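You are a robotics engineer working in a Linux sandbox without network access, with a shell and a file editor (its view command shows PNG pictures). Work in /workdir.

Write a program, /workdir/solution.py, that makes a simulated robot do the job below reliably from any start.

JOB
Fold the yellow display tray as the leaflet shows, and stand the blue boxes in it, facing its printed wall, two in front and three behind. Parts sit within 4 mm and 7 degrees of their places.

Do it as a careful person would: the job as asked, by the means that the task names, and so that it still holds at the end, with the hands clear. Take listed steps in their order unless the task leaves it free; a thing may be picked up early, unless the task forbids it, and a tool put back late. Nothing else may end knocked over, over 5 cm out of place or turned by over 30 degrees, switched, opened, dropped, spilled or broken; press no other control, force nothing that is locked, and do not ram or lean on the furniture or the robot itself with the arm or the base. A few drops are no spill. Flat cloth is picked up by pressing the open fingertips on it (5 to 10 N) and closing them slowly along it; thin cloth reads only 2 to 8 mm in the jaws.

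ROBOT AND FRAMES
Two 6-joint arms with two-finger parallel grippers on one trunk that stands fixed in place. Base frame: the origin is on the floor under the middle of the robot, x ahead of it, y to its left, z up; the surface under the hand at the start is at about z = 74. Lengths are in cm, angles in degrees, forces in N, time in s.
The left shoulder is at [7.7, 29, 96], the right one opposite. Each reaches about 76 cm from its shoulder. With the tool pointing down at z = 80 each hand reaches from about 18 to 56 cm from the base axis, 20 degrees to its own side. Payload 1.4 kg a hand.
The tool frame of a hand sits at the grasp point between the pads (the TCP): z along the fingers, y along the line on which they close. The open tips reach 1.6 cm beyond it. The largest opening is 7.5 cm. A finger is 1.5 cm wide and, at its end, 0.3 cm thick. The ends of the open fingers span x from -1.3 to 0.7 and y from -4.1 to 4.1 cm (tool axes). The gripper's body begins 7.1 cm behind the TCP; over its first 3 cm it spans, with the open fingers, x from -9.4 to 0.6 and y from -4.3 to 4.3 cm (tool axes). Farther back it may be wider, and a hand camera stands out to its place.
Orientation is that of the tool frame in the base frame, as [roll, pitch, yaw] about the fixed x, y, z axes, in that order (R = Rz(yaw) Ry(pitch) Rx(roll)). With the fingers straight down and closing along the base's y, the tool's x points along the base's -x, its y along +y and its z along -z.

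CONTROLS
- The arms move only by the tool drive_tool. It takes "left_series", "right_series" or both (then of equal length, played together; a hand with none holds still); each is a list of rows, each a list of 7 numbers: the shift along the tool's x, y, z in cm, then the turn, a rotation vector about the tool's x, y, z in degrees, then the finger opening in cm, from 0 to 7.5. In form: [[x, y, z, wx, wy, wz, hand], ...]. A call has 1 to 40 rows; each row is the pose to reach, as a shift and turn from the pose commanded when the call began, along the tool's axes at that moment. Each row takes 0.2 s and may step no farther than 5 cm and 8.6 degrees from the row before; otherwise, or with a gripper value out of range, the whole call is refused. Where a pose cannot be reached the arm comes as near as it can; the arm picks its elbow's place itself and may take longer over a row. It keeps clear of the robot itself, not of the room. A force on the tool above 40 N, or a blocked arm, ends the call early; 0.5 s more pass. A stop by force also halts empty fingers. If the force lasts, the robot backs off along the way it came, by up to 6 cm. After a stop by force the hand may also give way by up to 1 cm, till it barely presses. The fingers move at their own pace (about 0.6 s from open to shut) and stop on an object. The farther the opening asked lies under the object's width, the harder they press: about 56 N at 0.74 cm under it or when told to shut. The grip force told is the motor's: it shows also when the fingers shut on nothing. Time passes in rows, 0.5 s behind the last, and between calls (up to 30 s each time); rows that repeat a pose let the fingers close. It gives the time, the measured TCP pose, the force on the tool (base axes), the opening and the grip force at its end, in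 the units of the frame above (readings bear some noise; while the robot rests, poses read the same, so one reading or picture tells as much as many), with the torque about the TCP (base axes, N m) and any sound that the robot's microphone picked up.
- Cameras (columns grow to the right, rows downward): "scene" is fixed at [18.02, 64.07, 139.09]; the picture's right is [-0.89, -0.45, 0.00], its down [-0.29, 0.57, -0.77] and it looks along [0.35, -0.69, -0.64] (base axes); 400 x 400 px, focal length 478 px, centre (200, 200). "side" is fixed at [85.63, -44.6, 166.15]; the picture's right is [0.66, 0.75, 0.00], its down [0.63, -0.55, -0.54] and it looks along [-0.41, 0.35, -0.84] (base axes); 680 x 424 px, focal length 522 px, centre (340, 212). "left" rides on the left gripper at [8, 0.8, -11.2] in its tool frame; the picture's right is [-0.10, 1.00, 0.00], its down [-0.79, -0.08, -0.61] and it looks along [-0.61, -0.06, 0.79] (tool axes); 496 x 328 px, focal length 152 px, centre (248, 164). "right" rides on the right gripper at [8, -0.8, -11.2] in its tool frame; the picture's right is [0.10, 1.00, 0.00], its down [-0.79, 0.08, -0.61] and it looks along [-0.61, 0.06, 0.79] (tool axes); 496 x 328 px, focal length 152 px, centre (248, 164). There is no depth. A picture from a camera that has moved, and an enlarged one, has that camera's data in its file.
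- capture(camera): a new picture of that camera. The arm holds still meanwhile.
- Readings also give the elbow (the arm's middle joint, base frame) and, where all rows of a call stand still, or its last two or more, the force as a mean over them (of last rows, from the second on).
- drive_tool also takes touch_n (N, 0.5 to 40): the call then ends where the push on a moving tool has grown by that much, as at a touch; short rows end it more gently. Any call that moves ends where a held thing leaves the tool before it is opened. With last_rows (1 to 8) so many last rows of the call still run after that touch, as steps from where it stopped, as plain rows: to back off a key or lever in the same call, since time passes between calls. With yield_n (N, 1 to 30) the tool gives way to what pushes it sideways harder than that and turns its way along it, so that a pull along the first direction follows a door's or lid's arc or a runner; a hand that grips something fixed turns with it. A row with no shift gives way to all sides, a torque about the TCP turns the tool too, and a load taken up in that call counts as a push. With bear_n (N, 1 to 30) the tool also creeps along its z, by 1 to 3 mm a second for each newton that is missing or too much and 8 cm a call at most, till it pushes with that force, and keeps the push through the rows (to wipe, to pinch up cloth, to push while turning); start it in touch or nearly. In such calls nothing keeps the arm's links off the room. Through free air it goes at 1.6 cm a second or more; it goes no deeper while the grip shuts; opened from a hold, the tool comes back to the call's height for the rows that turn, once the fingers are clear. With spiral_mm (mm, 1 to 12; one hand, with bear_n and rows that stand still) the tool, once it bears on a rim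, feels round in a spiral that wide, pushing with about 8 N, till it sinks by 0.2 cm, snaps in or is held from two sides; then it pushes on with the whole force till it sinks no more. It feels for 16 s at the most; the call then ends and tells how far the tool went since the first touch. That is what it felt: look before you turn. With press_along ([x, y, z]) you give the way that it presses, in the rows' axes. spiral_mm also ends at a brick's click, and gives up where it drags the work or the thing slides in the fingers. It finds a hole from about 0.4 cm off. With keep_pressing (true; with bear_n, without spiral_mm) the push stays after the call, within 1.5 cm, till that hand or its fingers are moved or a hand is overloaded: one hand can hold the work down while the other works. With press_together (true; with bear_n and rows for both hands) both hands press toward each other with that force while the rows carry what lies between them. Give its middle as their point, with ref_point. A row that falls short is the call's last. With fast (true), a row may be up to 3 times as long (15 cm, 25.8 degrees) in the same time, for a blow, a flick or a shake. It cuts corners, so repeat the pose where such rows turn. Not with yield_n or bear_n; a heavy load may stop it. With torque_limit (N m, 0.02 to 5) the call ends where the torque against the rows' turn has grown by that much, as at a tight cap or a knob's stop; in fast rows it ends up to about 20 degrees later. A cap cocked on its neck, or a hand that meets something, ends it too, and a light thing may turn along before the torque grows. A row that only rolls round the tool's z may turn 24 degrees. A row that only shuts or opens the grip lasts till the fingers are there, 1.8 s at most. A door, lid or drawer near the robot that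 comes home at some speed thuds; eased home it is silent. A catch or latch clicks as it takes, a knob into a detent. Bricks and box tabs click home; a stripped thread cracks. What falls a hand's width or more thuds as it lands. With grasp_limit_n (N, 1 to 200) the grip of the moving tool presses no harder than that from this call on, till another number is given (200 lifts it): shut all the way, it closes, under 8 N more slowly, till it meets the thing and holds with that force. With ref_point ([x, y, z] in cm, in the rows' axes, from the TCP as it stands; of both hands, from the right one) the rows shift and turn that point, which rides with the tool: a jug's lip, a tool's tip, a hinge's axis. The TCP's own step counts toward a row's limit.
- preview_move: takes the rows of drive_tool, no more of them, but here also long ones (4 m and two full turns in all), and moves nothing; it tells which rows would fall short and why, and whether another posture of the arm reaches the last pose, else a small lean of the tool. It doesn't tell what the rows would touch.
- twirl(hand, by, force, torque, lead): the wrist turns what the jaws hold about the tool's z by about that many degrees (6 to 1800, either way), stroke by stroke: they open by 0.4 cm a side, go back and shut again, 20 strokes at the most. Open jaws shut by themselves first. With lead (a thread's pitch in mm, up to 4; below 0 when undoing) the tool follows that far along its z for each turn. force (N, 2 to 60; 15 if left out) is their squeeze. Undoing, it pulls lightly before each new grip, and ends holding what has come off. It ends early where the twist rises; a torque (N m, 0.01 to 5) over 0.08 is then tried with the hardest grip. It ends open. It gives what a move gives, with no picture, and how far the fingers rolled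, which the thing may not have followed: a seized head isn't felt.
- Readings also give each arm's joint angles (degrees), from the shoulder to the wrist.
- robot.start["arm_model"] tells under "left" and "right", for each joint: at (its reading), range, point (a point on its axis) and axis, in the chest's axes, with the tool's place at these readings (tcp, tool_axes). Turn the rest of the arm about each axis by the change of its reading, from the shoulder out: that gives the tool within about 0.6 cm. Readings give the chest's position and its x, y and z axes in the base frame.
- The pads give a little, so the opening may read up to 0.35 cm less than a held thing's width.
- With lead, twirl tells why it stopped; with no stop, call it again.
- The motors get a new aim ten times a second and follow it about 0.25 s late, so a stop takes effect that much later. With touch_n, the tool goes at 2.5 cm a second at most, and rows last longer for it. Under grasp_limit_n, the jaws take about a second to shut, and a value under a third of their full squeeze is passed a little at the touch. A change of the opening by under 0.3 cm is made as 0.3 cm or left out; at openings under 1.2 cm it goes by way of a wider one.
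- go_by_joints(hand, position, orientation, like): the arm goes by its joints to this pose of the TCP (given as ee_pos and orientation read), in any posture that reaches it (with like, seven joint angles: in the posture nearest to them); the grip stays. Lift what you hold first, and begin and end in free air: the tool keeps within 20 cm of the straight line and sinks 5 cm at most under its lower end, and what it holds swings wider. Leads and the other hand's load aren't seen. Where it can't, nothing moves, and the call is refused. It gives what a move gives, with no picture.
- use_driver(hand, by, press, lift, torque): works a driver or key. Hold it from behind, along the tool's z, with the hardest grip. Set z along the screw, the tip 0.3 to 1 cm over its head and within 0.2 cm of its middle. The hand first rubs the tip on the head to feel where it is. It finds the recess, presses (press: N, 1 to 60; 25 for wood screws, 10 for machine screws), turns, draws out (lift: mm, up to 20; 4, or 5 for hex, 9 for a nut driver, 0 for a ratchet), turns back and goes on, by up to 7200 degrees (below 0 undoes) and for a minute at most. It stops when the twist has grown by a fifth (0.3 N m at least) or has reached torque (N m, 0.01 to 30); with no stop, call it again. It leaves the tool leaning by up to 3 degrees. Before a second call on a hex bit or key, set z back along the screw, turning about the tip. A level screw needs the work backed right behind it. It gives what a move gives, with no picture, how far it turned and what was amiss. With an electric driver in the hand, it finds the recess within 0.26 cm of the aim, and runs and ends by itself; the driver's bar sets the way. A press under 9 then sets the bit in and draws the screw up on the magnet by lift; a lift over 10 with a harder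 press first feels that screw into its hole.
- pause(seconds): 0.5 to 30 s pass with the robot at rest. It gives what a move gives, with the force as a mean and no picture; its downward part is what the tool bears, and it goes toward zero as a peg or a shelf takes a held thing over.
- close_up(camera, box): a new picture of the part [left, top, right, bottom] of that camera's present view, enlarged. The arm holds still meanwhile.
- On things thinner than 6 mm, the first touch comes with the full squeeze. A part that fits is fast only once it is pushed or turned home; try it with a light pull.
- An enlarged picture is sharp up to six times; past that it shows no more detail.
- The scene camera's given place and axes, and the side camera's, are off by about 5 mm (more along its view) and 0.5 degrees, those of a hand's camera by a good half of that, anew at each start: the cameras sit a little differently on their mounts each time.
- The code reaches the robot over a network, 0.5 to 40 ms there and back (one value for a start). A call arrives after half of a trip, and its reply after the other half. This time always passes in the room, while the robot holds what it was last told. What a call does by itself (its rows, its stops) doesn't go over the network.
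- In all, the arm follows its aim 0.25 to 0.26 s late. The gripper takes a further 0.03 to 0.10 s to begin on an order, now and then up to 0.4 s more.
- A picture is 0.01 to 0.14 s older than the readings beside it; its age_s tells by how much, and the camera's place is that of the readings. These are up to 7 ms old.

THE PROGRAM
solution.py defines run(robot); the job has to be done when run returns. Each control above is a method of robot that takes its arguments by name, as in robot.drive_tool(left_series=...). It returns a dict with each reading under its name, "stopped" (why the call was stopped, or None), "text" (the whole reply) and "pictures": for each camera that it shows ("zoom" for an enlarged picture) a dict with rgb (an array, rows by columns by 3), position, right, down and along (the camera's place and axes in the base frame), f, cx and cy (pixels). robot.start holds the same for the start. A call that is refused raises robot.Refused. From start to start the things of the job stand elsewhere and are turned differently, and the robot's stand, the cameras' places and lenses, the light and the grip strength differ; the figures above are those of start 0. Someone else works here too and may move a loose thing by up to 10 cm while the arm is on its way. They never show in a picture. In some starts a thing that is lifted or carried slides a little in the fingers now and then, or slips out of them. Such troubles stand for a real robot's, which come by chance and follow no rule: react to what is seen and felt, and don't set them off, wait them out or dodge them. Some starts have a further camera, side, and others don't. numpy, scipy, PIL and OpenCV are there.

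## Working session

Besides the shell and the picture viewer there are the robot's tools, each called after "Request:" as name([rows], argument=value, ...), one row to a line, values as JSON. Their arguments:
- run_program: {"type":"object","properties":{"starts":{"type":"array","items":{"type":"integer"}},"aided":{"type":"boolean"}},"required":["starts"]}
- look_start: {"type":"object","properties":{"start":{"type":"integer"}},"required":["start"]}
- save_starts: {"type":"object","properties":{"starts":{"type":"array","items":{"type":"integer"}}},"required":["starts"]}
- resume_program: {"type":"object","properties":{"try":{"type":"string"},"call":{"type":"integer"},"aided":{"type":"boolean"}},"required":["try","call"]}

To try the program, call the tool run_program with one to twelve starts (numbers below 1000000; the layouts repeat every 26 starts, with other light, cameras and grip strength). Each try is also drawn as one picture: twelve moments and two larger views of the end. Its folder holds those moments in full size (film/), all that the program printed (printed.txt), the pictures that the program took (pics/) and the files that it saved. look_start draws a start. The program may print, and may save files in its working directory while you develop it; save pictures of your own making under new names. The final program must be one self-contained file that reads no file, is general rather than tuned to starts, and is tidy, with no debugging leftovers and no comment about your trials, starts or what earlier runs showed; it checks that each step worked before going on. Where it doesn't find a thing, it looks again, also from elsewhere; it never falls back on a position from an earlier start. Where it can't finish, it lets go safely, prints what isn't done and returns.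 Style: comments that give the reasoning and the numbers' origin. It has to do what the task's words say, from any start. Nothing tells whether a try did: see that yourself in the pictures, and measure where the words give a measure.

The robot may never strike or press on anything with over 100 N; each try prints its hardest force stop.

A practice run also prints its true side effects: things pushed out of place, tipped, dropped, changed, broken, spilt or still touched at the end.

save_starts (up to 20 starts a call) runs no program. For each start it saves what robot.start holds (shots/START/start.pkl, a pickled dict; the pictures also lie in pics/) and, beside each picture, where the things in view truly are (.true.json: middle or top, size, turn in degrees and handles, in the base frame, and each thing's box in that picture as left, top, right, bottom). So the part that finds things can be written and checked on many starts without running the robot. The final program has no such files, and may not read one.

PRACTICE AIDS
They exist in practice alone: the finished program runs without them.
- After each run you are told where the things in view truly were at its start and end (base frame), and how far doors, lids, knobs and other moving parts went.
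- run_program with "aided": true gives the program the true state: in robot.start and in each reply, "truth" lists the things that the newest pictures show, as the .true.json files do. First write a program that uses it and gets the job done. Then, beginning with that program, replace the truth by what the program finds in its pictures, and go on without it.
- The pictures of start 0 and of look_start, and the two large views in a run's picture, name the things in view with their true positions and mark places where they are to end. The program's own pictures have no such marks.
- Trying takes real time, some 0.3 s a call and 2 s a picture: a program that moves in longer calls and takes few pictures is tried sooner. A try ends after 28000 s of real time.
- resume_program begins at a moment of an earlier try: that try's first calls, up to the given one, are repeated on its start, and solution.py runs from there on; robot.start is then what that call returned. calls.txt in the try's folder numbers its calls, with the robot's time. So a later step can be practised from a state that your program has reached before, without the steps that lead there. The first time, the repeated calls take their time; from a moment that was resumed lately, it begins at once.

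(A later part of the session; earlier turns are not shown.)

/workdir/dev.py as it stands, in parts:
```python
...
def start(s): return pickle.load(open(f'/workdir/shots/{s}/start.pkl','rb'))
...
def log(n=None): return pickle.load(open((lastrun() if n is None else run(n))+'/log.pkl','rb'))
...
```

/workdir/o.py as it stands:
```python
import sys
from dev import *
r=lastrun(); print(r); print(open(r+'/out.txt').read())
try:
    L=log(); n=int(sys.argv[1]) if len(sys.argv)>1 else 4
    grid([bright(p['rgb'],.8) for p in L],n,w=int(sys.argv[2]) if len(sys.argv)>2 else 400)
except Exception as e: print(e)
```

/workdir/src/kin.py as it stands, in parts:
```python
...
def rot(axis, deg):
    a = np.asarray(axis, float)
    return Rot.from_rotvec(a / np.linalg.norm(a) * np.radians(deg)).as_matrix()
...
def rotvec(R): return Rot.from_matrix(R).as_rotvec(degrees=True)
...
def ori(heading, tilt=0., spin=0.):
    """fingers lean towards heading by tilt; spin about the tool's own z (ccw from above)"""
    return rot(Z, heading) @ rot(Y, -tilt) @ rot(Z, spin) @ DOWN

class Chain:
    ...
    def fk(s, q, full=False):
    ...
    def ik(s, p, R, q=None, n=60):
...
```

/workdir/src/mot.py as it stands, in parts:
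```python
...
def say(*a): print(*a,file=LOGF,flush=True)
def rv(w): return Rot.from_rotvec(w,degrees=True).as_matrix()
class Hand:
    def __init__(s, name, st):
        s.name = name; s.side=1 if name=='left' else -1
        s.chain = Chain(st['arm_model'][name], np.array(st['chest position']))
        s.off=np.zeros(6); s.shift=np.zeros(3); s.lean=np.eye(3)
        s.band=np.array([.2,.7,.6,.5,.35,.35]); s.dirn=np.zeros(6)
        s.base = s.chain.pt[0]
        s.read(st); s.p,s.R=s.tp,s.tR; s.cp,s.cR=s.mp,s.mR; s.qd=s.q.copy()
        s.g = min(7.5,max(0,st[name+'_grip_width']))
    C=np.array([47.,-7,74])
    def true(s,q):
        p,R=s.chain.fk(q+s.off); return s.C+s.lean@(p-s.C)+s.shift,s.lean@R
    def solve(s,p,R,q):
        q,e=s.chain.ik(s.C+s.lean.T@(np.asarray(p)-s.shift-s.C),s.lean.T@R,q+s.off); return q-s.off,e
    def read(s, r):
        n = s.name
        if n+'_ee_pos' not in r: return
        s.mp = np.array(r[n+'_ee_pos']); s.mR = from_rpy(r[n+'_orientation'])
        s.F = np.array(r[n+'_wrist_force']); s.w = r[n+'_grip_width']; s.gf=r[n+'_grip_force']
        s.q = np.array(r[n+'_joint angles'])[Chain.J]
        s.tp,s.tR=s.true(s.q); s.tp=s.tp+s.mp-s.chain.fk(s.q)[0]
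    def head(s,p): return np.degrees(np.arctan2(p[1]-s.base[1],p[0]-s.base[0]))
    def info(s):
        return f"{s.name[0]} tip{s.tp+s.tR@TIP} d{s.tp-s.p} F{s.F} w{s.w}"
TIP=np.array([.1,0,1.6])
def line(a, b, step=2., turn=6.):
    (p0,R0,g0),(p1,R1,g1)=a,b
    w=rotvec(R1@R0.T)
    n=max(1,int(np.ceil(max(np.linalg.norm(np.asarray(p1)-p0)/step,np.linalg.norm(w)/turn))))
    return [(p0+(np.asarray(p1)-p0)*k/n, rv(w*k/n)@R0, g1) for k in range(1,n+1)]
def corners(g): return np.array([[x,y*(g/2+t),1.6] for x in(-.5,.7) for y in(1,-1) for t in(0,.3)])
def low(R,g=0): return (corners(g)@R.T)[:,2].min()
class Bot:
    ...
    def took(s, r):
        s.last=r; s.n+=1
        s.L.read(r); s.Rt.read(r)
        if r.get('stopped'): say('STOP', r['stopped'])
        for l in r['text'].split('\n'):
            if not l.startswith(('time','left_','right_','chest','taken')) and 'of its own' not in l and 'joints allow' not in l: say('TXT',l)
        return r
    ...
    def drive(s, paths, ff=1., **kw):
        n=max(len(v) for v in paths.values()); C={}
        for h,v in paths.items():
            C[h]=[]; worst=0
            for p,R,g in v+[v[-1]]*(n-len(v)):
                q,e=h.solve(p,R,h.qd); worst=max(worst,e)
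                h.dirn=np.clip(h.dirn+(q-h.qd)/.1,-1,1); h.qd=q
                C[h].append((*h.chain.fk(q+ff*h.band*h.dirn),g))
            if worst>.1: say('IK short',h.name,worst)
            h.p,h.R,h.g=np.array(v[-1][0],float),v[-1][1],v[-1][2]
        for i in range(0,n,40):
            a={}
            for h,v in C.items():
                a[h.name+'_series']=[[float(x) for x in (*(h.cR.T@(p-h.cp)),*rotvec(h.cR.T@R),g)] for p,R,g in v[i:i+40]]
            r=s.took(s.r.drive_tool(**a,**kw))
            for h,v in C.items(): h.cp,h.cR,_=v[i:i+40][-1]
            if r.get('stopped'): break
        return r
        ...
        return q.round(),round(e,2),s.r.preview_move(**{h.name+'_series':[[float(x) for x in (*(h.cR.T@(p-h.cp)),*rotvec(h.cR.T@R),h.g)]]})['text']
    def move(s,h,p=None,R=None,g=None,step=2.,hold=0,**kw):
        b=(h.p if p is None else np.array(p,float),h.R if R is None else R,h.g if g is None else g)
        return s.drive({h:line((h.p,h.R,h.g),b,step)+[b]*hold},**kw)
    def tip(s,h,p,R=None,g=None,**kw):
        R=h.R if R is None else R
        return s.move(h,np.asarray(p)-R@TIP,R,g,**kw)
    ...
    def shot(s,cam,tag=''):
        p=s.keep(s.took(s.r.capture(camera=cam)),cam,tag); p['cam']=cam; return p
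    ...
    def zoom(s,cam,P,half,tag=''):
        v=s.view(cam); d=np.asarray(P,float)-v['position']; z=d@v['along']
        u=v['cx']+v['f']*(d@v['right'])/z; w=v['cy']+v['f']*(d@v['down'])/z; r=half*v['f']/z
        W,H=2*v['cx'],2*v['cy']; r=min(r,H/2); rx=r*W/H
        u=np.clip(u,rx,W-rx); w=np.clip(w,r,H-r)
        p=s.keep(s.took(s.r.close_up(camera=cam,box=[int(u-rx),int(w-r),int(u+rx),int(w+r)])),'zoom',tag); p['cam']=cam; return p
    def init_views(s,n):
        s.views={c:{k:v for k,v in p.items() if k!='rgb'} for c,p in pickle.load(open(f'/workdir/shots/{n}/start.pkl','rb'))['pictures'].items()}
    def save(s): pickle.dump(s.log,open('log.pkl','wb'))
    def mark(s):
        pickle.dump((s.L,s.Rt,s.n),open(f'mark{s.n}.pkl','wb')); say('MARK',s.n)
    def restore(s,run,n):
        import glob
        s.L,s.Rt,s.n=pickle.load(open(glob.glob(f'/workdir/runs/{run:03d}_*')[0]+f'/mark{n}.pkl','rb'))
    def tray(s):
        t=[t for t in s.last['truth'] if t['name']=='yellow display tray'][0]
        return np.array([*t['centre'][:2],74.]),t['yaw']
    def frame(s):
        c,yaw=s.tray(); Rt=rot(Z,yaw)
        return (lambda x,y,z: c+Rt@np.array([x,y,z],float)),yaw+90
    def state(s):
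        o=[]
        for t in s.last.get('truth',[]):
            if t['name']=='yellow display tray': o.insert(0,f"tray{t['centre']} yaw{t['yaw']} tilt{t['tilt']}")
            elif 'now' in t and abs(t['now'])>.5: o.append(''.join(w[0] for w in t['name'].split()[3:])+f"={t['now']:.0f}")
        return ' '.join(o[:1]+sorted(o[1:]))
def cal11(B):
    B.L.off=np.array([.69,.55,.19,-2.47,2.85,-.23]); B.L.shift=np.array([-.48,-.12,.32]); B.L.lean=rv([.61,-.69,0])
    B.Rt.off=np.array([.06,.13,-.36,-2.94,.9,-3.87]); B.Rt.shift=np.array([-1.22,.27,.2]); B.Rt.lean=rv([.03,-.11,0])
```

Request:
resume_program(try="008_start11", call=21, aided=true)

```text
start 11: the program ran to its end; ended at 28 s after 6 calls; force stops 0; side effects: offer tray is still touched; picture: runs/009_start11/film.png
truly, at the start (base frame, cm): yellow display tray middle [47.2, -6.9, 74.1], turned -91.0 degrees; cistern block box middle [40.4, 20.1, 78.1], turned -107.0 degrees; cistern block box middle [49.7, 25.2, 78.1], turned -81.0 degrees; cistern block box middle [28.3, -24.8, 78.1], turned -69.0 degrees; cistern block box middle [41.0, -40.0, 78.1], turned -106.0 degrees; cistern block box middle [57.0, -37.3, 78.1], turned -111.0 degrees; yellow display tray left front ear middle [38.1, 7.4, 74.1], turned to 0.0 degrees (shut 90.0, open 0.0); yellow display tray left outer wall middle [47.6, 7.1, 74.1], turned to 0.0 degrees (shut 90.0, open 0.0); yellow display tray left wall top middle [47.6, 10.1, 74.1], turned to 0.0 degrees (shut 90.0, open 0.0); yellow display tray front wall middle [37.7, -6.7, 74.1], turned to 0.0 degrees (shut 90.0, open 0.0); yellow display tray left inner wall middle [47.7, 13.0, 74.1], turned to 0.0 degrees (shut 90.0, open 0.0); yellow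 display tray left back ear middle [57.0, 6.9, 74.1], turned to 0.0 degrees (shut 90.0, open 0.0); yellow display tray back wall middle [56.8, -7.1, 74.1], turned to 0.0 degrees (shut 90.0, open 0.0); yellow display tray right front ear middle [37.5, -20.8, 74.1], turned to 0.0 degrees (shut 90.0, open 0.0); yellow display tray right outer wall middle [46.9, -20.9, 74.1], turned to 0.0 degrees (shut 90.0, open 0.0); yellow display tray right wall top middle [46.8, -23.9, 74.1], turned to 0.0 degrees (shut 90.0, open 0.0)
truly, at the end (base frame, cm): yellow display tray middle [43.4, -3.0, 74.1], turned -100.0 degrees; cistern block box middle [39.5, 20.9, 78.1], turned -111.0 degrees; cistern block box middle [49.7, 25.2, 78.1], turned -81.0 degrees; cistern block box middle [28.3, -24.8, 78.1], turned -69.0 degrees; cistern block box middle [41.0, -40.0, 78.1], turned -106.0 degrees; cistern block box middle [57.0, -37.3, 78.1], turned -111.0 degrees; yellow display tray left outer wall middle [45.9, 10.8, 74.2], turned to 0.0 degrees (shut 90.0, open 0.0); yellow display tray left wall top middle [46.4, 13.7, 74.2], turned to 0.1 degrees (shut 90.0, open 0.0); yellow display tray front wall middle [33.9, -1.3, 74.2], turned to 0.0 degrees (shut 90.0, open 0.0); yellow display tray left front ear middle [36.6, 12.5, 74.2], turned to 0.0 degrees (shut 90.0, open 0.0); yellow display tray left inner wall middle [46.9, 16.6, 74.2], turned to 0.0 degrees (shut 90.0, open 0.0); yellow display tray left back ear middle [55.2, 9.1, 74.2], turned to 0.0 degrees (shut 90.0, open 0.0); yellow display tray right front ear middle [31.6, -15.1, 74.2], turned to 0.0 degrees (shut 90.0, open 0.0); yellow display tray back wall middle [52.8, -4.7, 74.2], turned to 0.0 degrees (shut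 90.0, open 0.0); yellow display tray right outer wall middle [40.8, -16.8, 74.2], turned to 0.0 degrees (shut 90.0, open 0.0); yellow display tray right wall top middle [40.3, -19.7, 74.2], turned to 0.0 degrees (shut 90.0, open 0.0)
truly, parts that move: yellow display tray left front ear turns from 90 (shut) to 0 (open) degrees: 0 at the start, 0 to 0 on the way, 0 at the end; yellow display tray left outer wall turns from 90 (shut) to 0 (open) degrees: 0 at the start, 0 to 0 on the way, 0 at the end; yellow display tray left wall top turns from 90 (shut) to 0 (open) degrees: 0 at the start, 0 to 0.1 on the way, 0.1 at the end; yellow display tray front wall turns from 90 (shut) to 0 (open) degrees: 0 at the start, 0 to 0 on the way, 0 at the end; yellow display tray left inner wall turns from 90 (shut) to 0 (open) degrees: 0 at the start, 0 to 0 on the way, 0 at the end; yellow display tray left back ear turns from 90 (shut) to 0 (open) degrees: 0 at the start, 0 to 0 on the way, 0 at the end; yellow display tray back wall turns from 90 (shut) to 0 (open) degrees: 0 at the start, 0 to 0 on the way, 0 at the end; yellow display tray right front ear turns from 90 (shut) to 0 (open) degrees: 0 at the start, 0 to 0 on the way, 0 at the end
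```

```bash
cd /workdir; python3 o.py
```

```text
/workdir/runs/009_start11
-10.0 30 (array([ 54.,  29., 127.,  13., 116.,  64.]), np.float64(0.0), "right hand would fall short: row 1 (row 1: the arm would meet the robot's body; short by 5.1 cm and 15.0 degrees; no clear posture reaches the last pose from here; it does with the tool turned by [7.0, 29.0, 0.0] degrees about the base axes)")
-10.0 20 (array([ 49.,  31., 121.,  21., 106.,  61.]), np.float64(0.0), "right hand would fall short: row 1 (row 1: the arm would meet the robot's body; short by 3.7 cm and 11.0 degrees; no clear posture reaches the last pose from here; it does with the tool turned by [-7.0, 13.0, -3.0] degrees about the base axes)")
-10.0 0 (array([ 40.,  40., 106.,  37.,  89.,  54.]), np.float64(0.0), 'every row is in reach')
45 30 (array([ 46.,  25., 138., -10.,  90.,   5.]), np.float64(0.0), "right hand would fall short: row 1 (row 1: the arm would meet the robot's body; short by 4.8 cm and 12.0 degrees; another posture of the arm reaches the last pose)")
45 15 (array([ 46.,  31., 121.,  16.,  89.,   5.]), np.float64(0.0), 'every row is in reach')
TXT right hand out of reach, approached as far as the arm can: row 4 (row 4: the arm would meet the robot's body; short by 1.2 cm and 4.0 degrees)
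time: 27.6
left_ee_pos: [44.07, 5.53, 75.72]
left_orientation: [-176.0, 18.1, 146.3]
left_wrist_force: [-3.4, 2.7, 12.1]
left_wrist_torque: [0.08, 0.04, -0.02]
left_grip_width: 0.0
left_grip_force: 38.8
left_joint angles: [31.2, 46.7, 0.0, 91.4, 24.0, 85.3, -2.3]
left_elbow: [24.1, 18.99, 114.09]
right_ee_pos: [26.88, -6.49, 79.93]
right_orientation: [-178.4, 22.0, -178.8]
right_wrist_force: [0.0, -1.4, 1.6]
right_wrist_torque: [0.0, 0.07, 0.05]
right_grip_width: 0.0
right_grip_force: 39.5
right_joint angles: [52.0, 17.7, 0.0, 128.3, 21.0, 108.0, 49.1]
right_elbow: [12.19, -22.09, 121.21]
right hand out of reach, approached as far as the arm can: row 4 (row 4: the arm would meet the robot's body; short by 1.2 cm and 4.0 degrees)
right joints allow a turn about the tool's z of: [70.0, -110.0]
chest position: [-0.03, 0.01, 95.99]
chest axes: [[1.0, 0.0, 0.0002], [0.0, 1.0, 0.0], [-0.0002, 0.0, 1.0]] ['stopped', 'text', 'time', 'left_ee_pos', 'left_orientation', 'left_wrist_force', 'left_wrist_torque', 'left_grip_width', 'left_grip_force', 'left_joint angles', 'left_elbow', 'right_ee_pos', 'right_orientation', 'right_wrist_force', 'right_wrist_torque', 'right_grip_width', 'right_grip_force', 'right_joint angles', 'right_elbow', 'right hand out of reach, approached as far as the arm can', "right joints allow a turn about the tool's z of", 'chest position', 'chest axes', 'truth', 'pictures']

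max() iterable argument is empty
```

```bash
cd /workdir
cat > solution.py <<'E'
import sys; sys.path.insert(0,'/workdir/src')
from mot import *
def run(robot):
    B=Bot(robot); B.init_views(11); B.restore(8,21); L,R=B.L,B.Rt
    T,a=B.frame()
    ax=rot(Z,a)@Y
    o=rot(ax,-15)@ori(a+90,10)
    B.tip(R,T(5,-14,10),o,0);B.tip(R,T(5,-14,1),o,0); say(R.info())
    B.tip(R,T(5,-14,-.2),step=.5); say(R.info())
    B.shot('side')
    for y in(-13.3,-12.8,-12.3,-11.8,-11.3):
        B.tip(R,T(5,y,-.2),step=.5); say(y,R.info(),B.state())
    B.zoom('right',R.mp,6)
    B.shot('side')
    for ang in(5,10,20,30,45,60,75,90):
        t=np.radians(ang); r=4.6 if ang<50 else 4.0
        B.tip(R,T(5,-6.9-r*np.cos(t),r*np.sin(t)),step=.4); say(ang,R.info(),B.state())
        if ang in(10,30,90): B.zoom('right',R.mp,6); say(B.state())
    B.tip(R,T(5,-14,5)); B.zoom('side',T(0,0,2),20);say(B.state())
    for i in range(3):
        B.took(robot.pause(seconds=3)); say(B.state())
    B.mark()
    B.save()
E
```

```text
(no output)
```

Request:
resume_program(try="008_start11", call=21, aided=true)

```text
start 11: the program ran to its end; ended at 57 s after 27 calls; force stops 0; side effects: offer tray is still touched; picture: runs/010_start11/film.png
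truly, at the start (base frame, cm): yellow display tray middle [47.2, -6.9, 74.1], turned -91.0 degrees; cistern block box middle [40.4, 20.1, 78.1], turned -107.0 degrees; cistern block box middle [49.7, 25.2, 78.1], turned -81.0 degrees; cistern block box middle [28.3, -24.8, 78.1], turned -69.0 degrees; cistern block box middle [41.0, -40.0, 78.1], turned -106.0 degrees; cistern block box middle [57.0, -37.3, 78.1], turned -111.0 degrees; yellow display tray left front ear middle [38.1, 7.4, 74.1], turned to 0.0 degrees (shut 90.0, open 0.0); yellow display tray left outer wall middle [47.6, 7.1, 74.1], turned to 0.0 degrees (shut 90.0, open 0.0); yellow display tray left wall top middle [47.6, 10.1, 74.1], turned to 0.0 degrees (shut 90.0, open 0.0); yellow display tray front wall middle [37.7, -6.7, 74.1], turned to 0.0 degrees (shut 90.0, open 0.0); yellow display tray left inner wall middle [47.7, 13.0, 74.1], turned to 0.0 degrees (shut 90.0, open 0.0); yellow display tray left back ear middle [57.0, 6.9, 74.1], turned to 0.0 degrees (shut 90.0, open 0.0); yellow display tray back wall middle [56.8, -7.1, 74.1], turned to 0.0 degrees (shut 90.0, open 0.0); yellow display tray right front ear middle [37.5, -20.8, 74.1], turned to 0.0 degrees (shut 90.0, open 0.0); yellow display tray right outer wall middle [46.9, -20.9, 74.1], turned to 0.0 degrees (shut 90.0, open 0.0); yellow display tray right wall top middle [46.8, -23.9, 74.1], turned to 0.0 degrees (shut 90.0, open 0.0)
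truly, at the end (base frame, cm): yellow display tray middle [43.4, -3.0, 74.1], turned -100.0 degrees; cistern block box middle [39.5, 20.9, 78.1], turned -111.0 degrees; cistern block box middle [49.7, 25.2, 78.1], turned -81.0 degrees; cistern block box middle [28.3, -24.8, 78.1], turned -69.0 degrees; cistern block box middle [41.0, -40.0, 78.1], turned -106.0 degrees; cistern block box middle [57.0, -37.3, 78.1], turned -111.0 degrees; yellow display tray left outer wall middle [45.9, 10.7, 74.2], turned to 0.0 degrees (shut 90.0, open 0.0); yellow display tray left wall top middle [46.5, 13.7, 74.2], turned to 0.1 degrees (shut 90.0, open 0.0); yellow display tray front wall middle [34.0, -1.3, 74.2], turned to 0.0 degrees (shut 90.0, open 0.0); yellow display tray left front ear middle [36.6, 12.5, 74.2], turned to 0.0 degrees (shut 90.0, open 0.0); yellow display tray left inner wall middle [47.0, 16.6, 74.2], turned to 0.0 degrees (shut 90.0, open 0.0); yellow display tray left back ear middle [55.2, 9.1, 74.2], turned to 0.0 degrees (shut 90.0, open 0.0); yellow display tray right front ear middle [31.6, -15.2, 74.2], turned to 0.0 degrees (shut 90.0, open 0.0); yellow display tray back wall middle [52.8, -4.7, 74.2], turned to 0.0 degrees (shut 90.0, open 0.0); yellow display tray right outer wall middle [40.9, -16.8, 74.2], turned to 0.0 degrees (shut 90.0, open 0.0); yellow display tray right wall top middle [40.3, -19.7, 74.2], turned to 0.0 degrees (shut 90.0, open 0.0)
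truly, parts that move: yellow display tray left front ear turns from 90 (shut) to 0 (open) degrees: 0 at the start, 0 to 0 on the way, 0 at the end; yellow display tray left outer wall turns from 90 (shut) to 0 (open) degrees: 0 at the start, 0 to 0 on the way, 0 at the end; yellow display tray left wall top turns from 90 (shut) to 0 (open) degrees: 0 at the start, 0 to 0.1 on the way, 0.1 at the end; yellow display tray front wall turns from 90 (shut) to 0 (open) degrees: 0 at the start, 0 to 0 on the way, 0 at the end; yellow display tray left inner wall turns from 90 (shut) to 0 (open) degrees: 0 at the start, 0 to 0 on the way, 0 at the end; yellow display tray left back ear turns from 90 (shut) to 0 (open) degrees: 0 at the start, 0 to 0 on the way, 0 at the end; yellow display tray back wall turns from 90 (shut) to 0 (open) degrees: 0 at the start, 0 to 0 on the way, 0 at the end; yellow display tray right front ear turns from 90 (shut) to 0 (open) degrees: 0 at the start, 0 to 0 on the way, 0 at the end
```

```bash
cd /workdir; python3 o.py
```

```text
/workdir/runs/010_start11
r tip[28.57 -5.71 74.87] d[-0.16 -0.22 -0.13] F[ 0.4 -0.2  2.6] w0.0
r tip[28.55 -5.65 74.17] d[-0.18 -0.15  0.38] F[-1.3 -1.   6.7] w0.0
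-13.3 r tip[28.72 -5.75 74.18] d[-0.7  -0.12  0.38] F[-4.3 -0.9  5.7] w0.0 tray[43.4, -3.0, 74.1] yaw-100.0 tilt0
-12.8 r tip[28.75 -5.77 74.16] d[-1.12 -0.05  0.37] F[-6.7 -0.7  8.4] w0.0 tray[43.4, -3.0, 74.1] yaw-100.0 tilt0
-12.3 r tip[28.78 -5.78 74.15] d[-1.56  0.02  0.37] F[-8.1 -1.6  8.1] w0.0 tray[43.4, -3.0, 74.1] yaw-100.0 tilt0
-11.8 r tip[28.83 -5.75 74.14] d[-1.98  0.12  0.37] F[-8.9 -0.6  9.4] w0.0 tray[43.4, -3.0, 74.1] yaw-100.0 tilt0
-11.3 r tip[28.86 -5.74 74.14] d[-2.41  0.21  0.37] F[-9.1 -0.2 12.4] w0.0 tray[43.4, -3.0, 74.1] yaw-100.0 tilt0
5 r tip[30.38 -6.07 74.46] d[-0.81 -0.13  0.07] F[-0.7  1.6 -3.1] w0.0 tray[43.4, -3.0, 74.1] yaw-100.0 tilt0
10 r tip[30.78 -5.9  74.74] d[-0.48  0.05 -0.05] F[-1.7 -0.4 -1.8] w0.0 tray[43.4, -3.0, 74.1] yaw-100.0 tilt0
tray[43.4, -3.0, 74.1] yaw-100.0 tilt0
20 r tip[31.18 -5.8  75.53] d[-0.29  0.16 -0.04] F[-0.5  0.4 -2.1] w0.0 tray[43.4, -3.0, 74.1] yaw-100.0 tilt0
30 r tip[31.58 -5.98 76.22] d[-0.23  0.05 -0.08] F[-0.2  0.3 -3.3] w0.0 tray[43.4, -3.0, 74.1] yaw-100.0 tilt0
tray[43.4, -3.0, 74.1] yaw-100.0 tilt0
45 r tip[32.37 -6.   77.11] d[-0.17  0.16 -0.14] F[-0.6  0.8 -2.4] w0.0 tray[43.4, -3.0, 74.1] yaw-100.0 tilt0
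60 r tip[33.7  -6.36 77.49] d[-0.06  0.02  0.02] F[-1.5 -0.5  1.8] w0.0 tray[43.4, -3.0, 74.1] yaw-100.0 tilt0
75 r tip[34.59 -6.44 77.82] d[-0.13  0.11 -0.04] F[-2.6 -1.1  0.5] w0.0 tray[43.4, -3.0, 74.1] yaw-100.0 tilt0
90 r tip[35.59 -6.61 77.95] d[-0.14  0.12 -0.05] F[-2.7 -2.3  0.6] w0.0 tray[43.4, -3.0, 74.1] yaw-100.0 tilt0
tray[43.4, -3.0, 74.1] yaw-100.0 tilt0
tray[43.4, -3.0, 74.1] yaw-100.0 tilt0
tray[43.4, -3.0, 74.1] yaw-100.0 tilt0
tray[43.4, -3.0, 74.1] yaw-100.0 tilt0
tray[43.4, -3.0, 74.1] yaw-100.0 tilt0
MARK 48
```

View /workdir/pics/m.png

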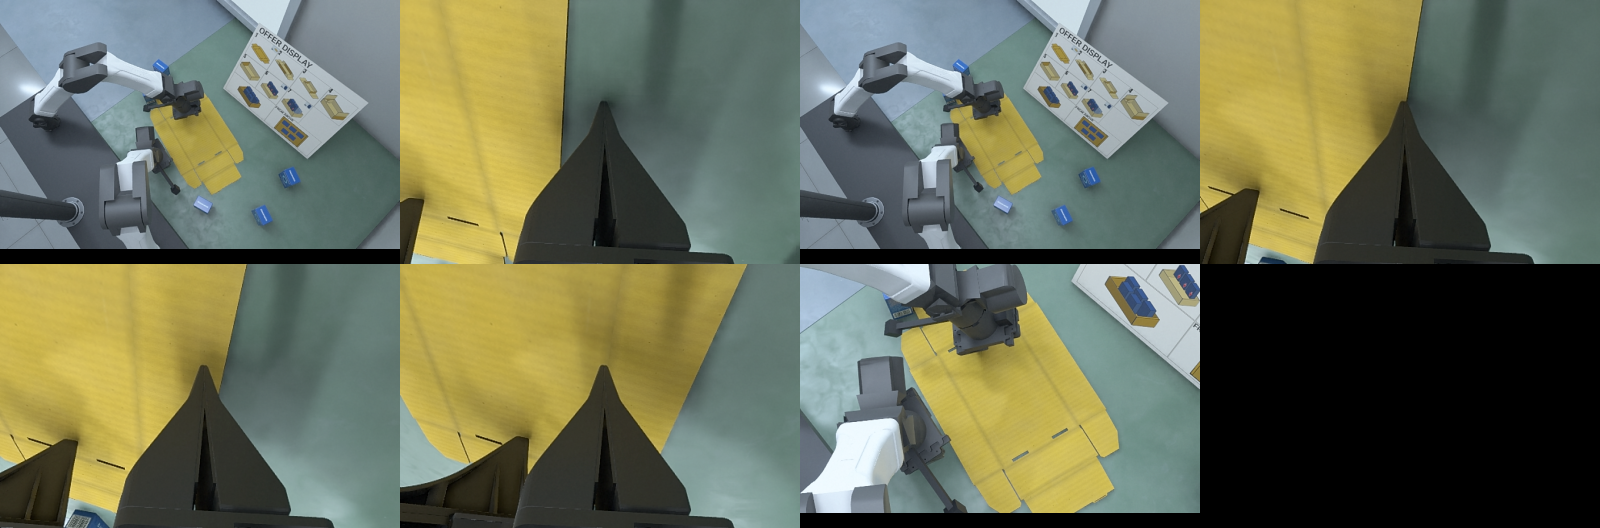

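```bash
cd /workdir; python3 - <<'E'
import sys; sys.path.insert(0,'src')
from kin import *
from dev import *
np.set_printoptions(precision=2,suppress=True,linewidth=170)
st=start(11)
A=[];Bv=[]
for p in log(7):
    if p['tag']!='cal': continue
    hn=p['cam']; ch=Chain(st['arm_model'][hn],st['chest position']); h=p[hn+'_hand']
    qc,_=ch.ik(h['p'],h['R'],h['q']); qm,_=ch.ik(h['mp'],h['mR'],h['q'])
    p1,R1,pts,axs=ch.fk(h['q'],True); J=np.vstack([np.cross(axs,(p1-pts)/100).T,axs.T])
    M=np.linalg.inv(J.T)[:3]*np.radians(h['q']-qc)
    A.append(M);Bv.append(h['F'])
A=np.vstack(A);Bv=np.concatenate(Bv)
k=np.linalg.lstsq(A,Bv,rcond=None)[0]; print(k,np.std(A@k-Bv),np.sqrt(np.diag(np.linalg.inv(A.T@A)))*np.std(A@k-Bv))
E
```

```text
[ 50.52  37.84  25.9   10.49 -36.14   6.4 ] 1.7707115530321507 [60.88  9.88  8.17 10.3  57.24 36.84]
```

```bash
cd /workdir; python3 - <<'E'
import sys; sys.path.insert(0,'src')
import os; os.chdir('/tmp'); sys.path.insert(0,'/workdir'); sys.path.insert(0,'/workdir/src')
from mot import *
from dev import *
class F: start=start(11)
B=Bot(F); cal11(B)
L=log(10)
for p,hn in((L[0],'right'),(L[1],'right'),(L[1],'left'),(log(8)[0],'right')):
    H=B.L if hn=='left' else B.Rt; h=p[hn+'_hand']
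    qd,_=H.solve(h['p'],h['R'],h['q']); qc=qd+H.band*h['dirn']
    p1,R1,pts,axs=H.chain.fk(h['q'],True); J=np.cross(axs,(p1+R1@TIP-pts)/100).T
    print(hn,'dq',h['q']-qc,'tau',J.T@h['F'],'k',J.T@h['F']/np.radians(h['q']-qc))
    for K in([80,80,80,10,10,10],[80,80,80,40,10,10]): print(np.linalg.inv(J@np.diag(1/np.array(K))@J.T).ravel()/100)
E
```

```text
right dq [-0.17 -1.56 -0.36  1.43  0.13  0.08] tau [ 0.08 -1.65 -0.42  0.31  0.21 -0.02] k [-25.92  60.59  66.77  12.45  92.4  -11.58]
[ 2.55 -0.35 -2.63 -0.35  1.42 -0.65 -2.63 -0.65  9.42]
[ 4.15  0.96 -4.94  0.96  2.49 -2.55 -4.94 -2.55 12.77]
right dq [ 1.8  -2.17  0.73  4.21 -3.03  2.01] tau [ 2.05 -2.42  0.58  1.47 -0.85  0.32] k [64.97 63.95 45.57 20.04 16.04  9.26]
[ 2.13 -0.41 -1.91 -0.41  1.46 -0.6  -1.91 -0.6   8.72]
[ 3.52  0.81 -4.06  0.81  2.53 -2.48 -4.06 -2.48 12.04]
left dq [-0.36 -3.53 -0.74  3.47  0.02 -0.41] tau [-0.33 -4.02 -1.14  0.63 -0.    0.01] k [ 53.39  65.22  87.92  10.36 -12.48  -0.96]
[ 1.6  -0.09 -1.39 -0.09  1.77  1.12 -1.39  1.12  4.86]
[ 3.78 -1.58 -3.31 -1.58  2.79  2.43 -3.31  2.43  6.56]
right dq [-1.1  -1.12 -1.35 -2.41  4.27 -1.02] tau [-1.4  -2.05 -2.11 -1.    0.64  0.01] k [ 73.41 105.27  90.01  23.7    8.62  -0.8 ]
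[ 2.01  0.04 -1.74  0.04  1.51 -0.97 -1.74 -0.97  5.04]
[ 4.01  1.52 -3.53  1.52  2.6  -2.29 -3.53 -2.29  6.64]
```

```bash
cd /workdir
python3 - <<'E'
s=open('src/mot.py').read()
s=s.replace("s.band=np.array([.2,.7,.6,.5,.35,.35]); s.dirn=np.zeros(6)","s.band=np.array([.2,.7,.6,.5,.35,.35]); s.dirn=np.zeros(6)")
s=s.replace("    C=np.array([47.,-7,74])","""    C=np.array([47.,-7,74]); K=np.array([80,80,80,10,10,10.]); push=np.zeros(3)
    def flex(s,q,F):
        p,R,pts,axs=s.chain.fk(q+s.off,True)
        return np.degrees(np.cross(axs,(p+R@TIP-pts)/100)@F/s.K)""")
s=s.replace("""    (p0,R0,g0),(p1,R1,g1)=a,b
    w=rotvec(R1@R0.T)
    n=max(1,int(np.ceil(max(np.linalg.norm(np.asarray(p1)-p0)/step,np.linalg.norm(w)/turn))))
    return [(p0+(np.asarray(p1)-p0)*k/n, rv(w*k/n)@R0, g1) for k in range(1,n+1)]""","""    (p0,R0,g0,f0),(p1,R1,g1,f1)=a,b
    w=rotvec(R1@R0.T)
    n=max(1,int(np.ceil(max(np.linalg.norm(np.asarray(p1)-p0)/step,np.linalg.norm(w)/turn,np.linalg.norm(f1-f0)/2))))
    return [(p0+(np.asarray(p1)-p0)*k/n, rv(w*k/n)@R0, g1,f0+(f1-f0)*k/n) for k in range(1,n+1)]""")
s=s.replace("""            for p,R,g in v+[v[-1]]*(n-len(v)):
                q,e=h.solve(p,R,h.qd); worst=max(worst,e)
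                h.dirn=np.clip(h.dirn+(q-h.qd)/.1,-1,1); h.qd=q
                C[h].append((*h.chain.fk(q+ff*h.band*h.dirn),g))""","""            for p,R,g,F in v+[v[-1]]*(n-len(v)):
                q,e=h.solve(p,R,h.qd); worst=max(worst,e)
                h.dirn=np.clip(h.dirn+(q-h.qd)/.1,-1,1); h.qd=q; h.push=F
                C[h].append((*h.chain.fk(q+ff*h.band*h.dirn+h.flex(q,F)),g))""")
s=s.replace("""    def move(s,h,p=None,R=None,g=None,step=2.,hold=0,**kw):
        b=(h.p if p is None else np.array(p,float),h.R if R is None else R,h.g if g is None else g)
        return s.drive({h:line((h.p,h.R,h.g),b,step)+[b]*hold},**kw)""","""    def move(s,h,p=None,R=None,g=None,step=2.,hold=0,F=(0,0,0),**kw):
        b=(h.p if p is None else np.array(p,float),h.R if R is None else R,h.g if g is None else g,np.array(F,float))
        return s.drive({h:line((h.p,h.R,h.g,h.push),b,step)+[b]*hold},**kw)""")
s=s.replace("""    def state(s):""","""    def rel(s,h):
        c,yaw=s.tray(); Rt=rot(Z,yaw)
        return f"{h.name[0]} {Rt.T@(h.tp+h.tR@TIP-c)} F{(Rt.T@h.F).round(1)} w{h.w}"
    def state(s):""")
open('src/mot.py','w').write(s)
E
cat > solution.py <<'E'
import sys; sys.path.insert(0,'/workdir/src')
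from mot import *
def run(robot):
    B=Bot(robot); B.init_views(11); B.restore(8,21); L,R=B.L,B.Rt
    T,a=B.frame(); V=lambda x,y,z:T(x,y,z)-T(0,0,0)
    ax=rot(Z,a)@Y
    for lean,g in((15,0),(0,0),(25,0),(10,7.5),(0,7.5)):
        say('== lean',lean,g)
        o=rot(ax,-lean)@ori(a+90,10); z0=(o@TIP)[2]-low(o)
        sh=o[:,1]*g/2*np.sign(o[:,1]@V(0,1,0)); e=.3 if g==0 else 0
        B.tip(R,T(5,-13.1,6)+sh,o,g);B.tip(R,T(5,-13.1,1)+sh)
        B.tip(R,T(5,-13.1,z0)+sh,step=.5,F=(0,0,-1)); say(B.rel(R))
        B.tip(R,T(5,-12.27-e,z0)+sh,step=.3,F=V(0,2,-.5)); say(B.rel(R),B.state())
        B.tip(R,T(5,-12.27-e,z0)+sh,step=.3,F=V(0,4,-.5)); say(B.rel(R),B.state())
        B.zoom('right',R.mp,6)
        for ang in(3,6,10,20,30):
            t=np.radians(ang); r=5.37
            B.tip(R,T(5,-6.9-r*np.cos(t)-e,z0+r*np.sin(t))+sh,step=.3,F=V(0,4*np.cos(t),.5-4*np.sin(t))); say(ang,B.rel(R),B.state())
        B.zoom('right',R.mp,6)
        if 'fw' in B.state(): break
    B.mark()
    B.save()
E
```

```text
(no output)
```

Request:
resume_program(try="008_start11", call=21, aided=true)

```text
start 11: the program ran to its end; ended at 78 s after 60 calls; force stops 0; side effects: offer tray is still touched; picture: runs/011_start11/film.png
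truly, at the start (base frame, cm): yellow display tray middle [47.2, -6.9, 74.1], turned -91.0 degrees; cistern block box middle [40.4, 20.1, 78.1], turned -107.0 degrees; cistern block box middle [49.7, 25.2, 78.1], turned -81.0 degrees; cistern block box middle [28.3, -24.8, 78.1], turned -69.0 degrees; cistern block box middle [41.0, -40.0, 78.1], turned -106.0 degrees; cistern block box middle [57.0, -37.3, 78.1], turned -111.0 degrees; yellow display tray left front ear middle [38.1, 7.4, 74.1], turned to 0.0 degrees (shut 90.0, open 0.0); yellow display tray left outer wall middle [47.6, 7.1, 74.1], turned to 0.0 degrees (shut 90.0, open 0.0); yellow display tray left wall top middle [47.6, 10.1, 74.1], turned to 0.0 degrees (shut 90.0, open 0.0); yellow display tray front wall middle [37.7, -6.7, 74.1], turned to 0.0 degrees (shut 90.0, open 0.0); yellow display tray left inner wall middle [47.7, 13.0, 74.1], turned to 0.0 degrees (shut 90.0, open 0.0); yellow display tray left back ear middle [57.0, 6.9, 74.1], turned to 0.0 degrees (shut 90.0, open 0.0); yellow display tray back wall middle [56.8, -7.1, 74.1], turned to 0.0 degrees (shut 90.0, open 0.0); yellow display tray right front ear middle [37.5, -20.8, 74.1], turned to 0.0 degrees (shut 90.0, open 0.0); yellow display tray right outer wall middle [46.9, -20.9, 74.1], turned to 0.0 degrees (shut 90.0, open 0.0); yellow display tray right wall top middle [46.8, -23.9, 74.1], turned to 0.0 degrees (shut 90.0, open 0.0)
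truly, at the end (base frame, cm): yellow display tray middle [44.6, -3.4, 74.1], turned -97.0 degrees; cistern block box middle [39.5, 20.9, 78.1], turned -111.0 degrees; cistern block box middle [49.7, 25.2, 78.1], turned -81.0 degrees; cistern block box middle [28.3, -24.8, 78.1], turned -69.0 degrees; cistern block box middle [41.0, -40.0, 78.1], turned -106.0 degrees; cistern block box middle [57.0, -37.3, 78.1], turned -111.0 degrees; yellow display tray left outer wall middle [46.3, 10.5, 74.2], turned to 0.0 degrees (shut 90.0, open 0.0); yellow display tray front wall middle [35.1, -2.2, 74.2], turned to 0.0 degrees (shut 90.0, open 0.0); yellow display tray left wall top middle [46.7, 13.5, 74.2], turned to 0.1 degrees (shut 90.0, open 0.0); yellow display tray left front ear middle [36.9, 11.7, 74.2], turned to 0.0 degrees (shut 90.0, open 0.0); yellow display tray right front ear middle [33.4, -16.2, 74.2], turned to 0.0 degrees (shut 90.0, open 0.0); yellow display tray left inner wall middle [47.0, 16.4, 74.2], turned to 0.0 degrees (shut 90.0, open 0.0); yellow display tray left back ear middle [55.7, 9.4, 74.2], turned to 0.0 degrees (shut 90.0, open 0.0); yellow display tray right outer wall middle [42.8, -17.3, 74.2], turned to 0.0 degrees (shut 90.0, open 0.0); yellow display tray back wall middle [54.0, -4.6, 74.2], turned to 0.0 degrees (shut 90.0, open 0.0); yellow display tray right wall top middle [42.4, -20.3, 74.2], turned to 0.0 degrees (shut 90.0, open 0.0)
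truly, parts that move: yellow display tray left front ear turns from 90 (shut) to 0 (open) degrees: 0 at the start, 0 to 0 on the way, 0 at the end; yellow display tray left outer wall turns from 90 (shut) to 0 (open) degrees: 0 at the start, 0 to 0 on the way, 0 at the end; yellow display tray left wall top turns from 90 (shut) to 0 (open) degrees: 0 at the start, 0 to 0.1 on the way, 0.1 at the end; yellow display tray front wall turns from 90 (shut) to 0 (open) degrees: 0 at the start, 0 to 0 on the way, 0 at the end; yellow display tray left inner wall turns from 90 (shut) to 0 (open) degrees: 0 at the start, 0 to 0 on the way, 0 at the end; yellow display tray left back ear turns from 90 (shut) to 0 (open) degrees: 0 at the start, 0 to 0 on the way, 0 at the end; yellow display tray back wall turns from 90 (shut) to 0 (open) degrees: 0 at the start, 0 to 0 on the way, 0 at the end; yellow display tray right front ear turns from 90 (shut) to 0 (open) degrees: 0 at the start, 0 to 0 on the way, 0 at the end
```

```bash
cd /workdir; python3 o.py
```

```text
/workdir/runs/011_start11
== lean 15 0
r [  5.38 -13.4    0.17] F[ 2.3 -0.7  5.8] w0.0
r [  4.83 -12.11   0.32] F[ 1.  -1.6  1.3] w0.0 tray[43.4, -3.0, 74.1] yaw-100.0 tilt0
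r [  4.43 -11.28   0.69] F[ 0.5 -0.3  0.1] w0.0 tray[43.6, -3.1, 74.1] yaw-100.0 tilt0
3 r [  4.11 -10.77   1.31] F[-1.   0.1 -2.6] w0.0 tray[43.6, -3.1, 74.1] yaw-100.0 tilt0
6 r [  3.97 -10.69   1.69] F[-1.5  0.8 -2.4] w0.0 tray[43.6, -3.1, 74.1] yaw-100.0 tilt0
10 r [  4.02 -10.72   1.91] F[-1.7  0.7 -1.7] w0.0 tray[43.6, -3.1, 74.1] yaw-100.0 tilt0
20 r [  4.46 -10.76   2.7 ] F[ 1.7 -1.8 -2.1] w0.0 tray[43.6, -3.1, 74.1] yaw-100.0 tilt0
30 r [  4.68 -10.53   3.24] F[-0.3 -0.6 -3.4] w0.0 tray[43.6, -3.1, 74.1] yaw-100.0 tilt0
== lean 0 0
r [  5.39 -13.66   0.09] F[ 0.8 -0.9  6.7] w0.0
r [  4.77 -12.09   0.19] F[ 1.6 -2.9  0.4] w0.0 tray[43.6, -3.1, 74.1] yaw-100.0 tilt0
r [  4.64 -12.05   0.22] F[ 3.4 -4.   1.9] w0.0 tray[43.8, -3.1, 74.1] yaw-99.0 tilt0
3 r [  4.14 -11.37   0.74] F[ 0.6 -1.1 -1.9] w0.0 tray[44.0, -3.2, 74.1] yaw-99.0 tilt0
6 r [  3.95 -11.02   1.21] F[-0.6 -2.6 -1.5] w0.0 tray[44.0, -3.2, 74.1] yaw-99.0 tilt0
10 r [  3.84 -10.86   1.48] F[-0.4  0.1 -2.6] w0.0 tray[44.0, -3.2, 74.1] yaw-99.0 tilt0
20 r [  3.92 -10.78   2.2 ] F[-0.2 -1.1 -1.2] w0.0 tray[44.0, -3.2, 74.1] yaw-99.0 tilt0
30 r [  4.08 -10.63   2.93] F[-0.6  0.1 -1.6] w0.0 tray[44.0, -3.2, 74.1] yaw-99.0 tilt0
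== lean 25 0
r [  5.07 -14.08   0.2 ] F[ 3.8 -1.2  6. ] w0.0
r [  4.35 -12.74   0.61] F[ 2.3 -2.3  2.4] w0.0 tray[44.0, -3.2, 74.1] yaw-99.0 tilt0
r [  4.07 -11.85   0.92] F[-0.6 -1.1  0. ] w0.0 tray[44.0, -3.2, 74.1] yaw-99.0 tilt0
3 r [  4.04 -11.73   1.37] F[-1.5  0.1 -2.5] w0.0 tray[44.0, -3.2, 74.1] yaw-99.0 tilt0
6 r [  3.96 -11.67   1.73] F[-0.7 -0.8 -2.1] w0.0 tray[44.0, -3.2, 74.1] yaw-99.0 tilt0
10 r [  4.02 -11.69   1.96] F[-0.6 -0.8 -2.3] w0.0 tray[44.0, -3.2, 74.1] yaw-99.0 tilt0
20 r [  4.26 -11.63   2.64] F[-0.9 -1.9 -3.3] w0.0 tray[44.0, -3.2, 74.1] yaw-99.0 tilt0
30 r [  4.6  -11.35   3.34] F[-0.5 -1.9 -1. ] w0.0 tray[44.0, -3.2, 74.1] yaw-99.0 tilt0
== lean 10 7.5
r [  5.05 -10.54   0.75] F[ 0.7 -1.7  6.3] w7.47
r [ 4.66 -8.57  0.99] F[ 1.9 -2.3  0.7] w7.51 tray[44.0, -3.2, 74.1] yaw-99.0 tilt0
r [ 4.22 -8.21  1.17] F[ 1.4 -2.3  0.5] w7.51 tray[44.2, -3.3, 74.1] yaw-98.0 tilt0
3 r [ 3.9  -7.64  1.74] F[-0.6 -0.5 -2.3] w7.51 tray[44.2, -3.3, 74.1] yaw-98.0 tilt0
6 r [ 3.72 -7.47  2.21] F[-1.4 -0.2 -1.7] w7.51 tray[44.2, -3.3, 74.1] yaw-98.0 tilt0
10 r [ 3.77 -7.34  2.47] F[ 2.5 -3.9 -1.6] w7.51 tray[44.3, -3.3, 74.1] yaw-98.0 tilt0
20 r [ 3.83 -7.35  3.18] F[ 1.7 -2.1 -0.5] w7.51 tray[44.3, -3.3, 74.1] yaw-98.0 tilt0
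30 r [ 4.21 -7.1   3.9 ] F[-0.1 -0.8 -2.1] w7.51 tray[44.3, -3.3, 74.1] yaw-98.0 tilt0
== lean 0 7.5
r [  4.73 -10.63   0.35] F[-1.  -0.5  5.4] w7.47
r [ 4.36 -8.78  0.33] F[ 3.5 -4.7  1.9] w7.51 tray[44.3, -3.3, 74.1] yaw-98.0 tilt0
r [ 3.84 -8.15  0.41] F[ 3.4 -5.1  1. ] w7.51 tray[44.5, -3.4, 74.1] yaw-97.0 tilt0
3 r [ 3.74 -7.93  0.77] F[-0.7 -1.  -2.2] w7.51 tray[44.5, -3.4, 74.1] yaw-97.0 tilt0
6 r [ 3.6  -7.48  1.22] F[ 1.4 -0.9 -1.2] w7.51 tray[44.5, -3.4, 74.1] yaw-97.0 tilt0
10 r [ 3.55 -7.4   1.56] F[-1.5  0.7 -3.3] w7.51 tray[44.6, -3.4, 74.1] yaw-97.0 tilt0
20 r [ 3.61 -7.35  2.32] F[-1.5  0.5 -1.2] w7.51 tray[44.6, -3.4, 74.1] yaw-97.0 tilt0
30 r [ 3.88 -7.08  3.01] F[-0.3 -0.6 -2.5] w7.51 tray[44.6, -3.4, 74.1] yaw-97.0 tilt0
MARK 81
```

View /workdir/pics/m.png

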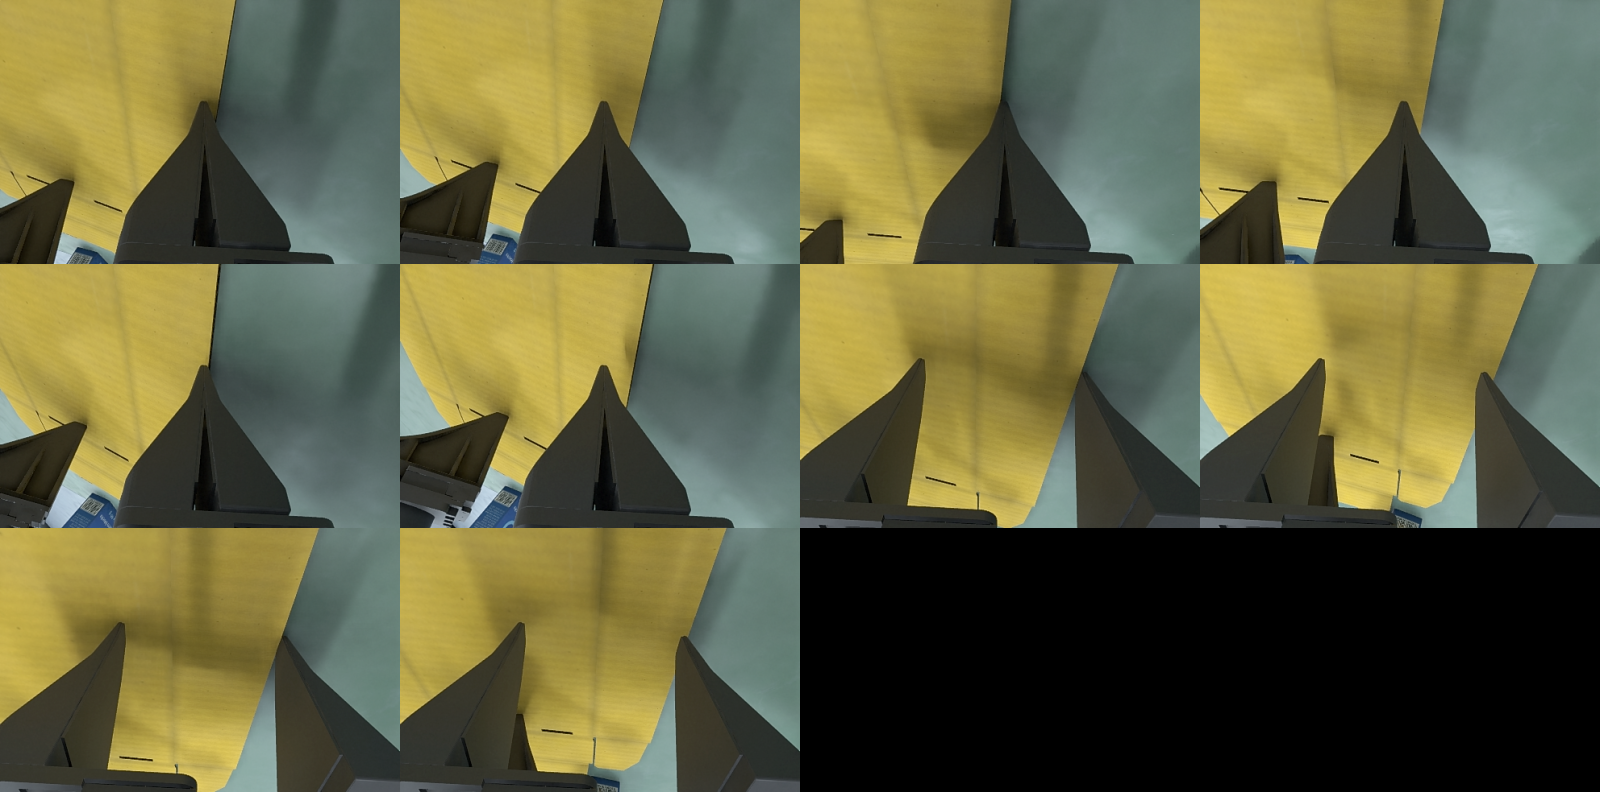

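```bash
cd /workdir; cat > solution.py <<'E'
import sys; sys.path.insert(0,'/workdir/src')
from mot import *
def run(robot):
    B=Bot(robot); B.init_views(11); B.restore(8,21); L,R=B.L,B.Rt
    T,a=B.frame(); V=lambda x,y,z:T(x,y,z)-T(0,0,0)
    B.tip(L,T(-8,0,4)); o=ori(a-90,20)
    B.tip(L,T(0,3,4),o,7.5); B.tip(L,T(0,3,.45),step=.7); B.tip(L,T(0,3,.45),F=(0,0,-15)); say(B.rel(L))
    B.tip(R,T(1,-13.1,6),ori(a+90,10),0)
    B.shot('side')
    B.mark()
    for lean,g in((0,0),(10,0),(5,2)):
        T,a=B.frame();ax=rot(Z,a)@Y
        say('== lean',lean,g)
        o=rot(ax,-lean)@ori(a+90,10); z0=(o@TIP)[2]-low(o)
        sh=o[:,1]*g/2*np.sign(o[:,1]@V(0,1,0)); e=.2 if g==0 else -.1
        B.tip(R,T(1,-13.,3)+sh,o,g);B.tip(R,T(1,-13.,z0)+sh,step=.7)
        B.tip(R,T(1,-12.27-e,z0)+sh,step=.3,F=V(0,2,-1.5)); say(B.rel(R),B.state())
        B.tip(R,T(1,-12.27-e,z0)+sh,step=.3,F=V(0,8,-1.5)); say(B.rel(R),B.state())
        B.zoom('right',R.mp+R.mR@TIP,2.5)
        for fz in(0,1,2,3,4,5):
            B.tip(R,T(1,-12.27-e,z0)+sh,step=.3,F=V(0,8,fz)); say(fz,B.rel(R),B.state())
            if 'fw' in B.state(): break
        B.zoom('right',R.mp,6)
        if 'fw' in B.state(): break
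    B.mark()
    B.save()
E
```

```text
(no output)
```

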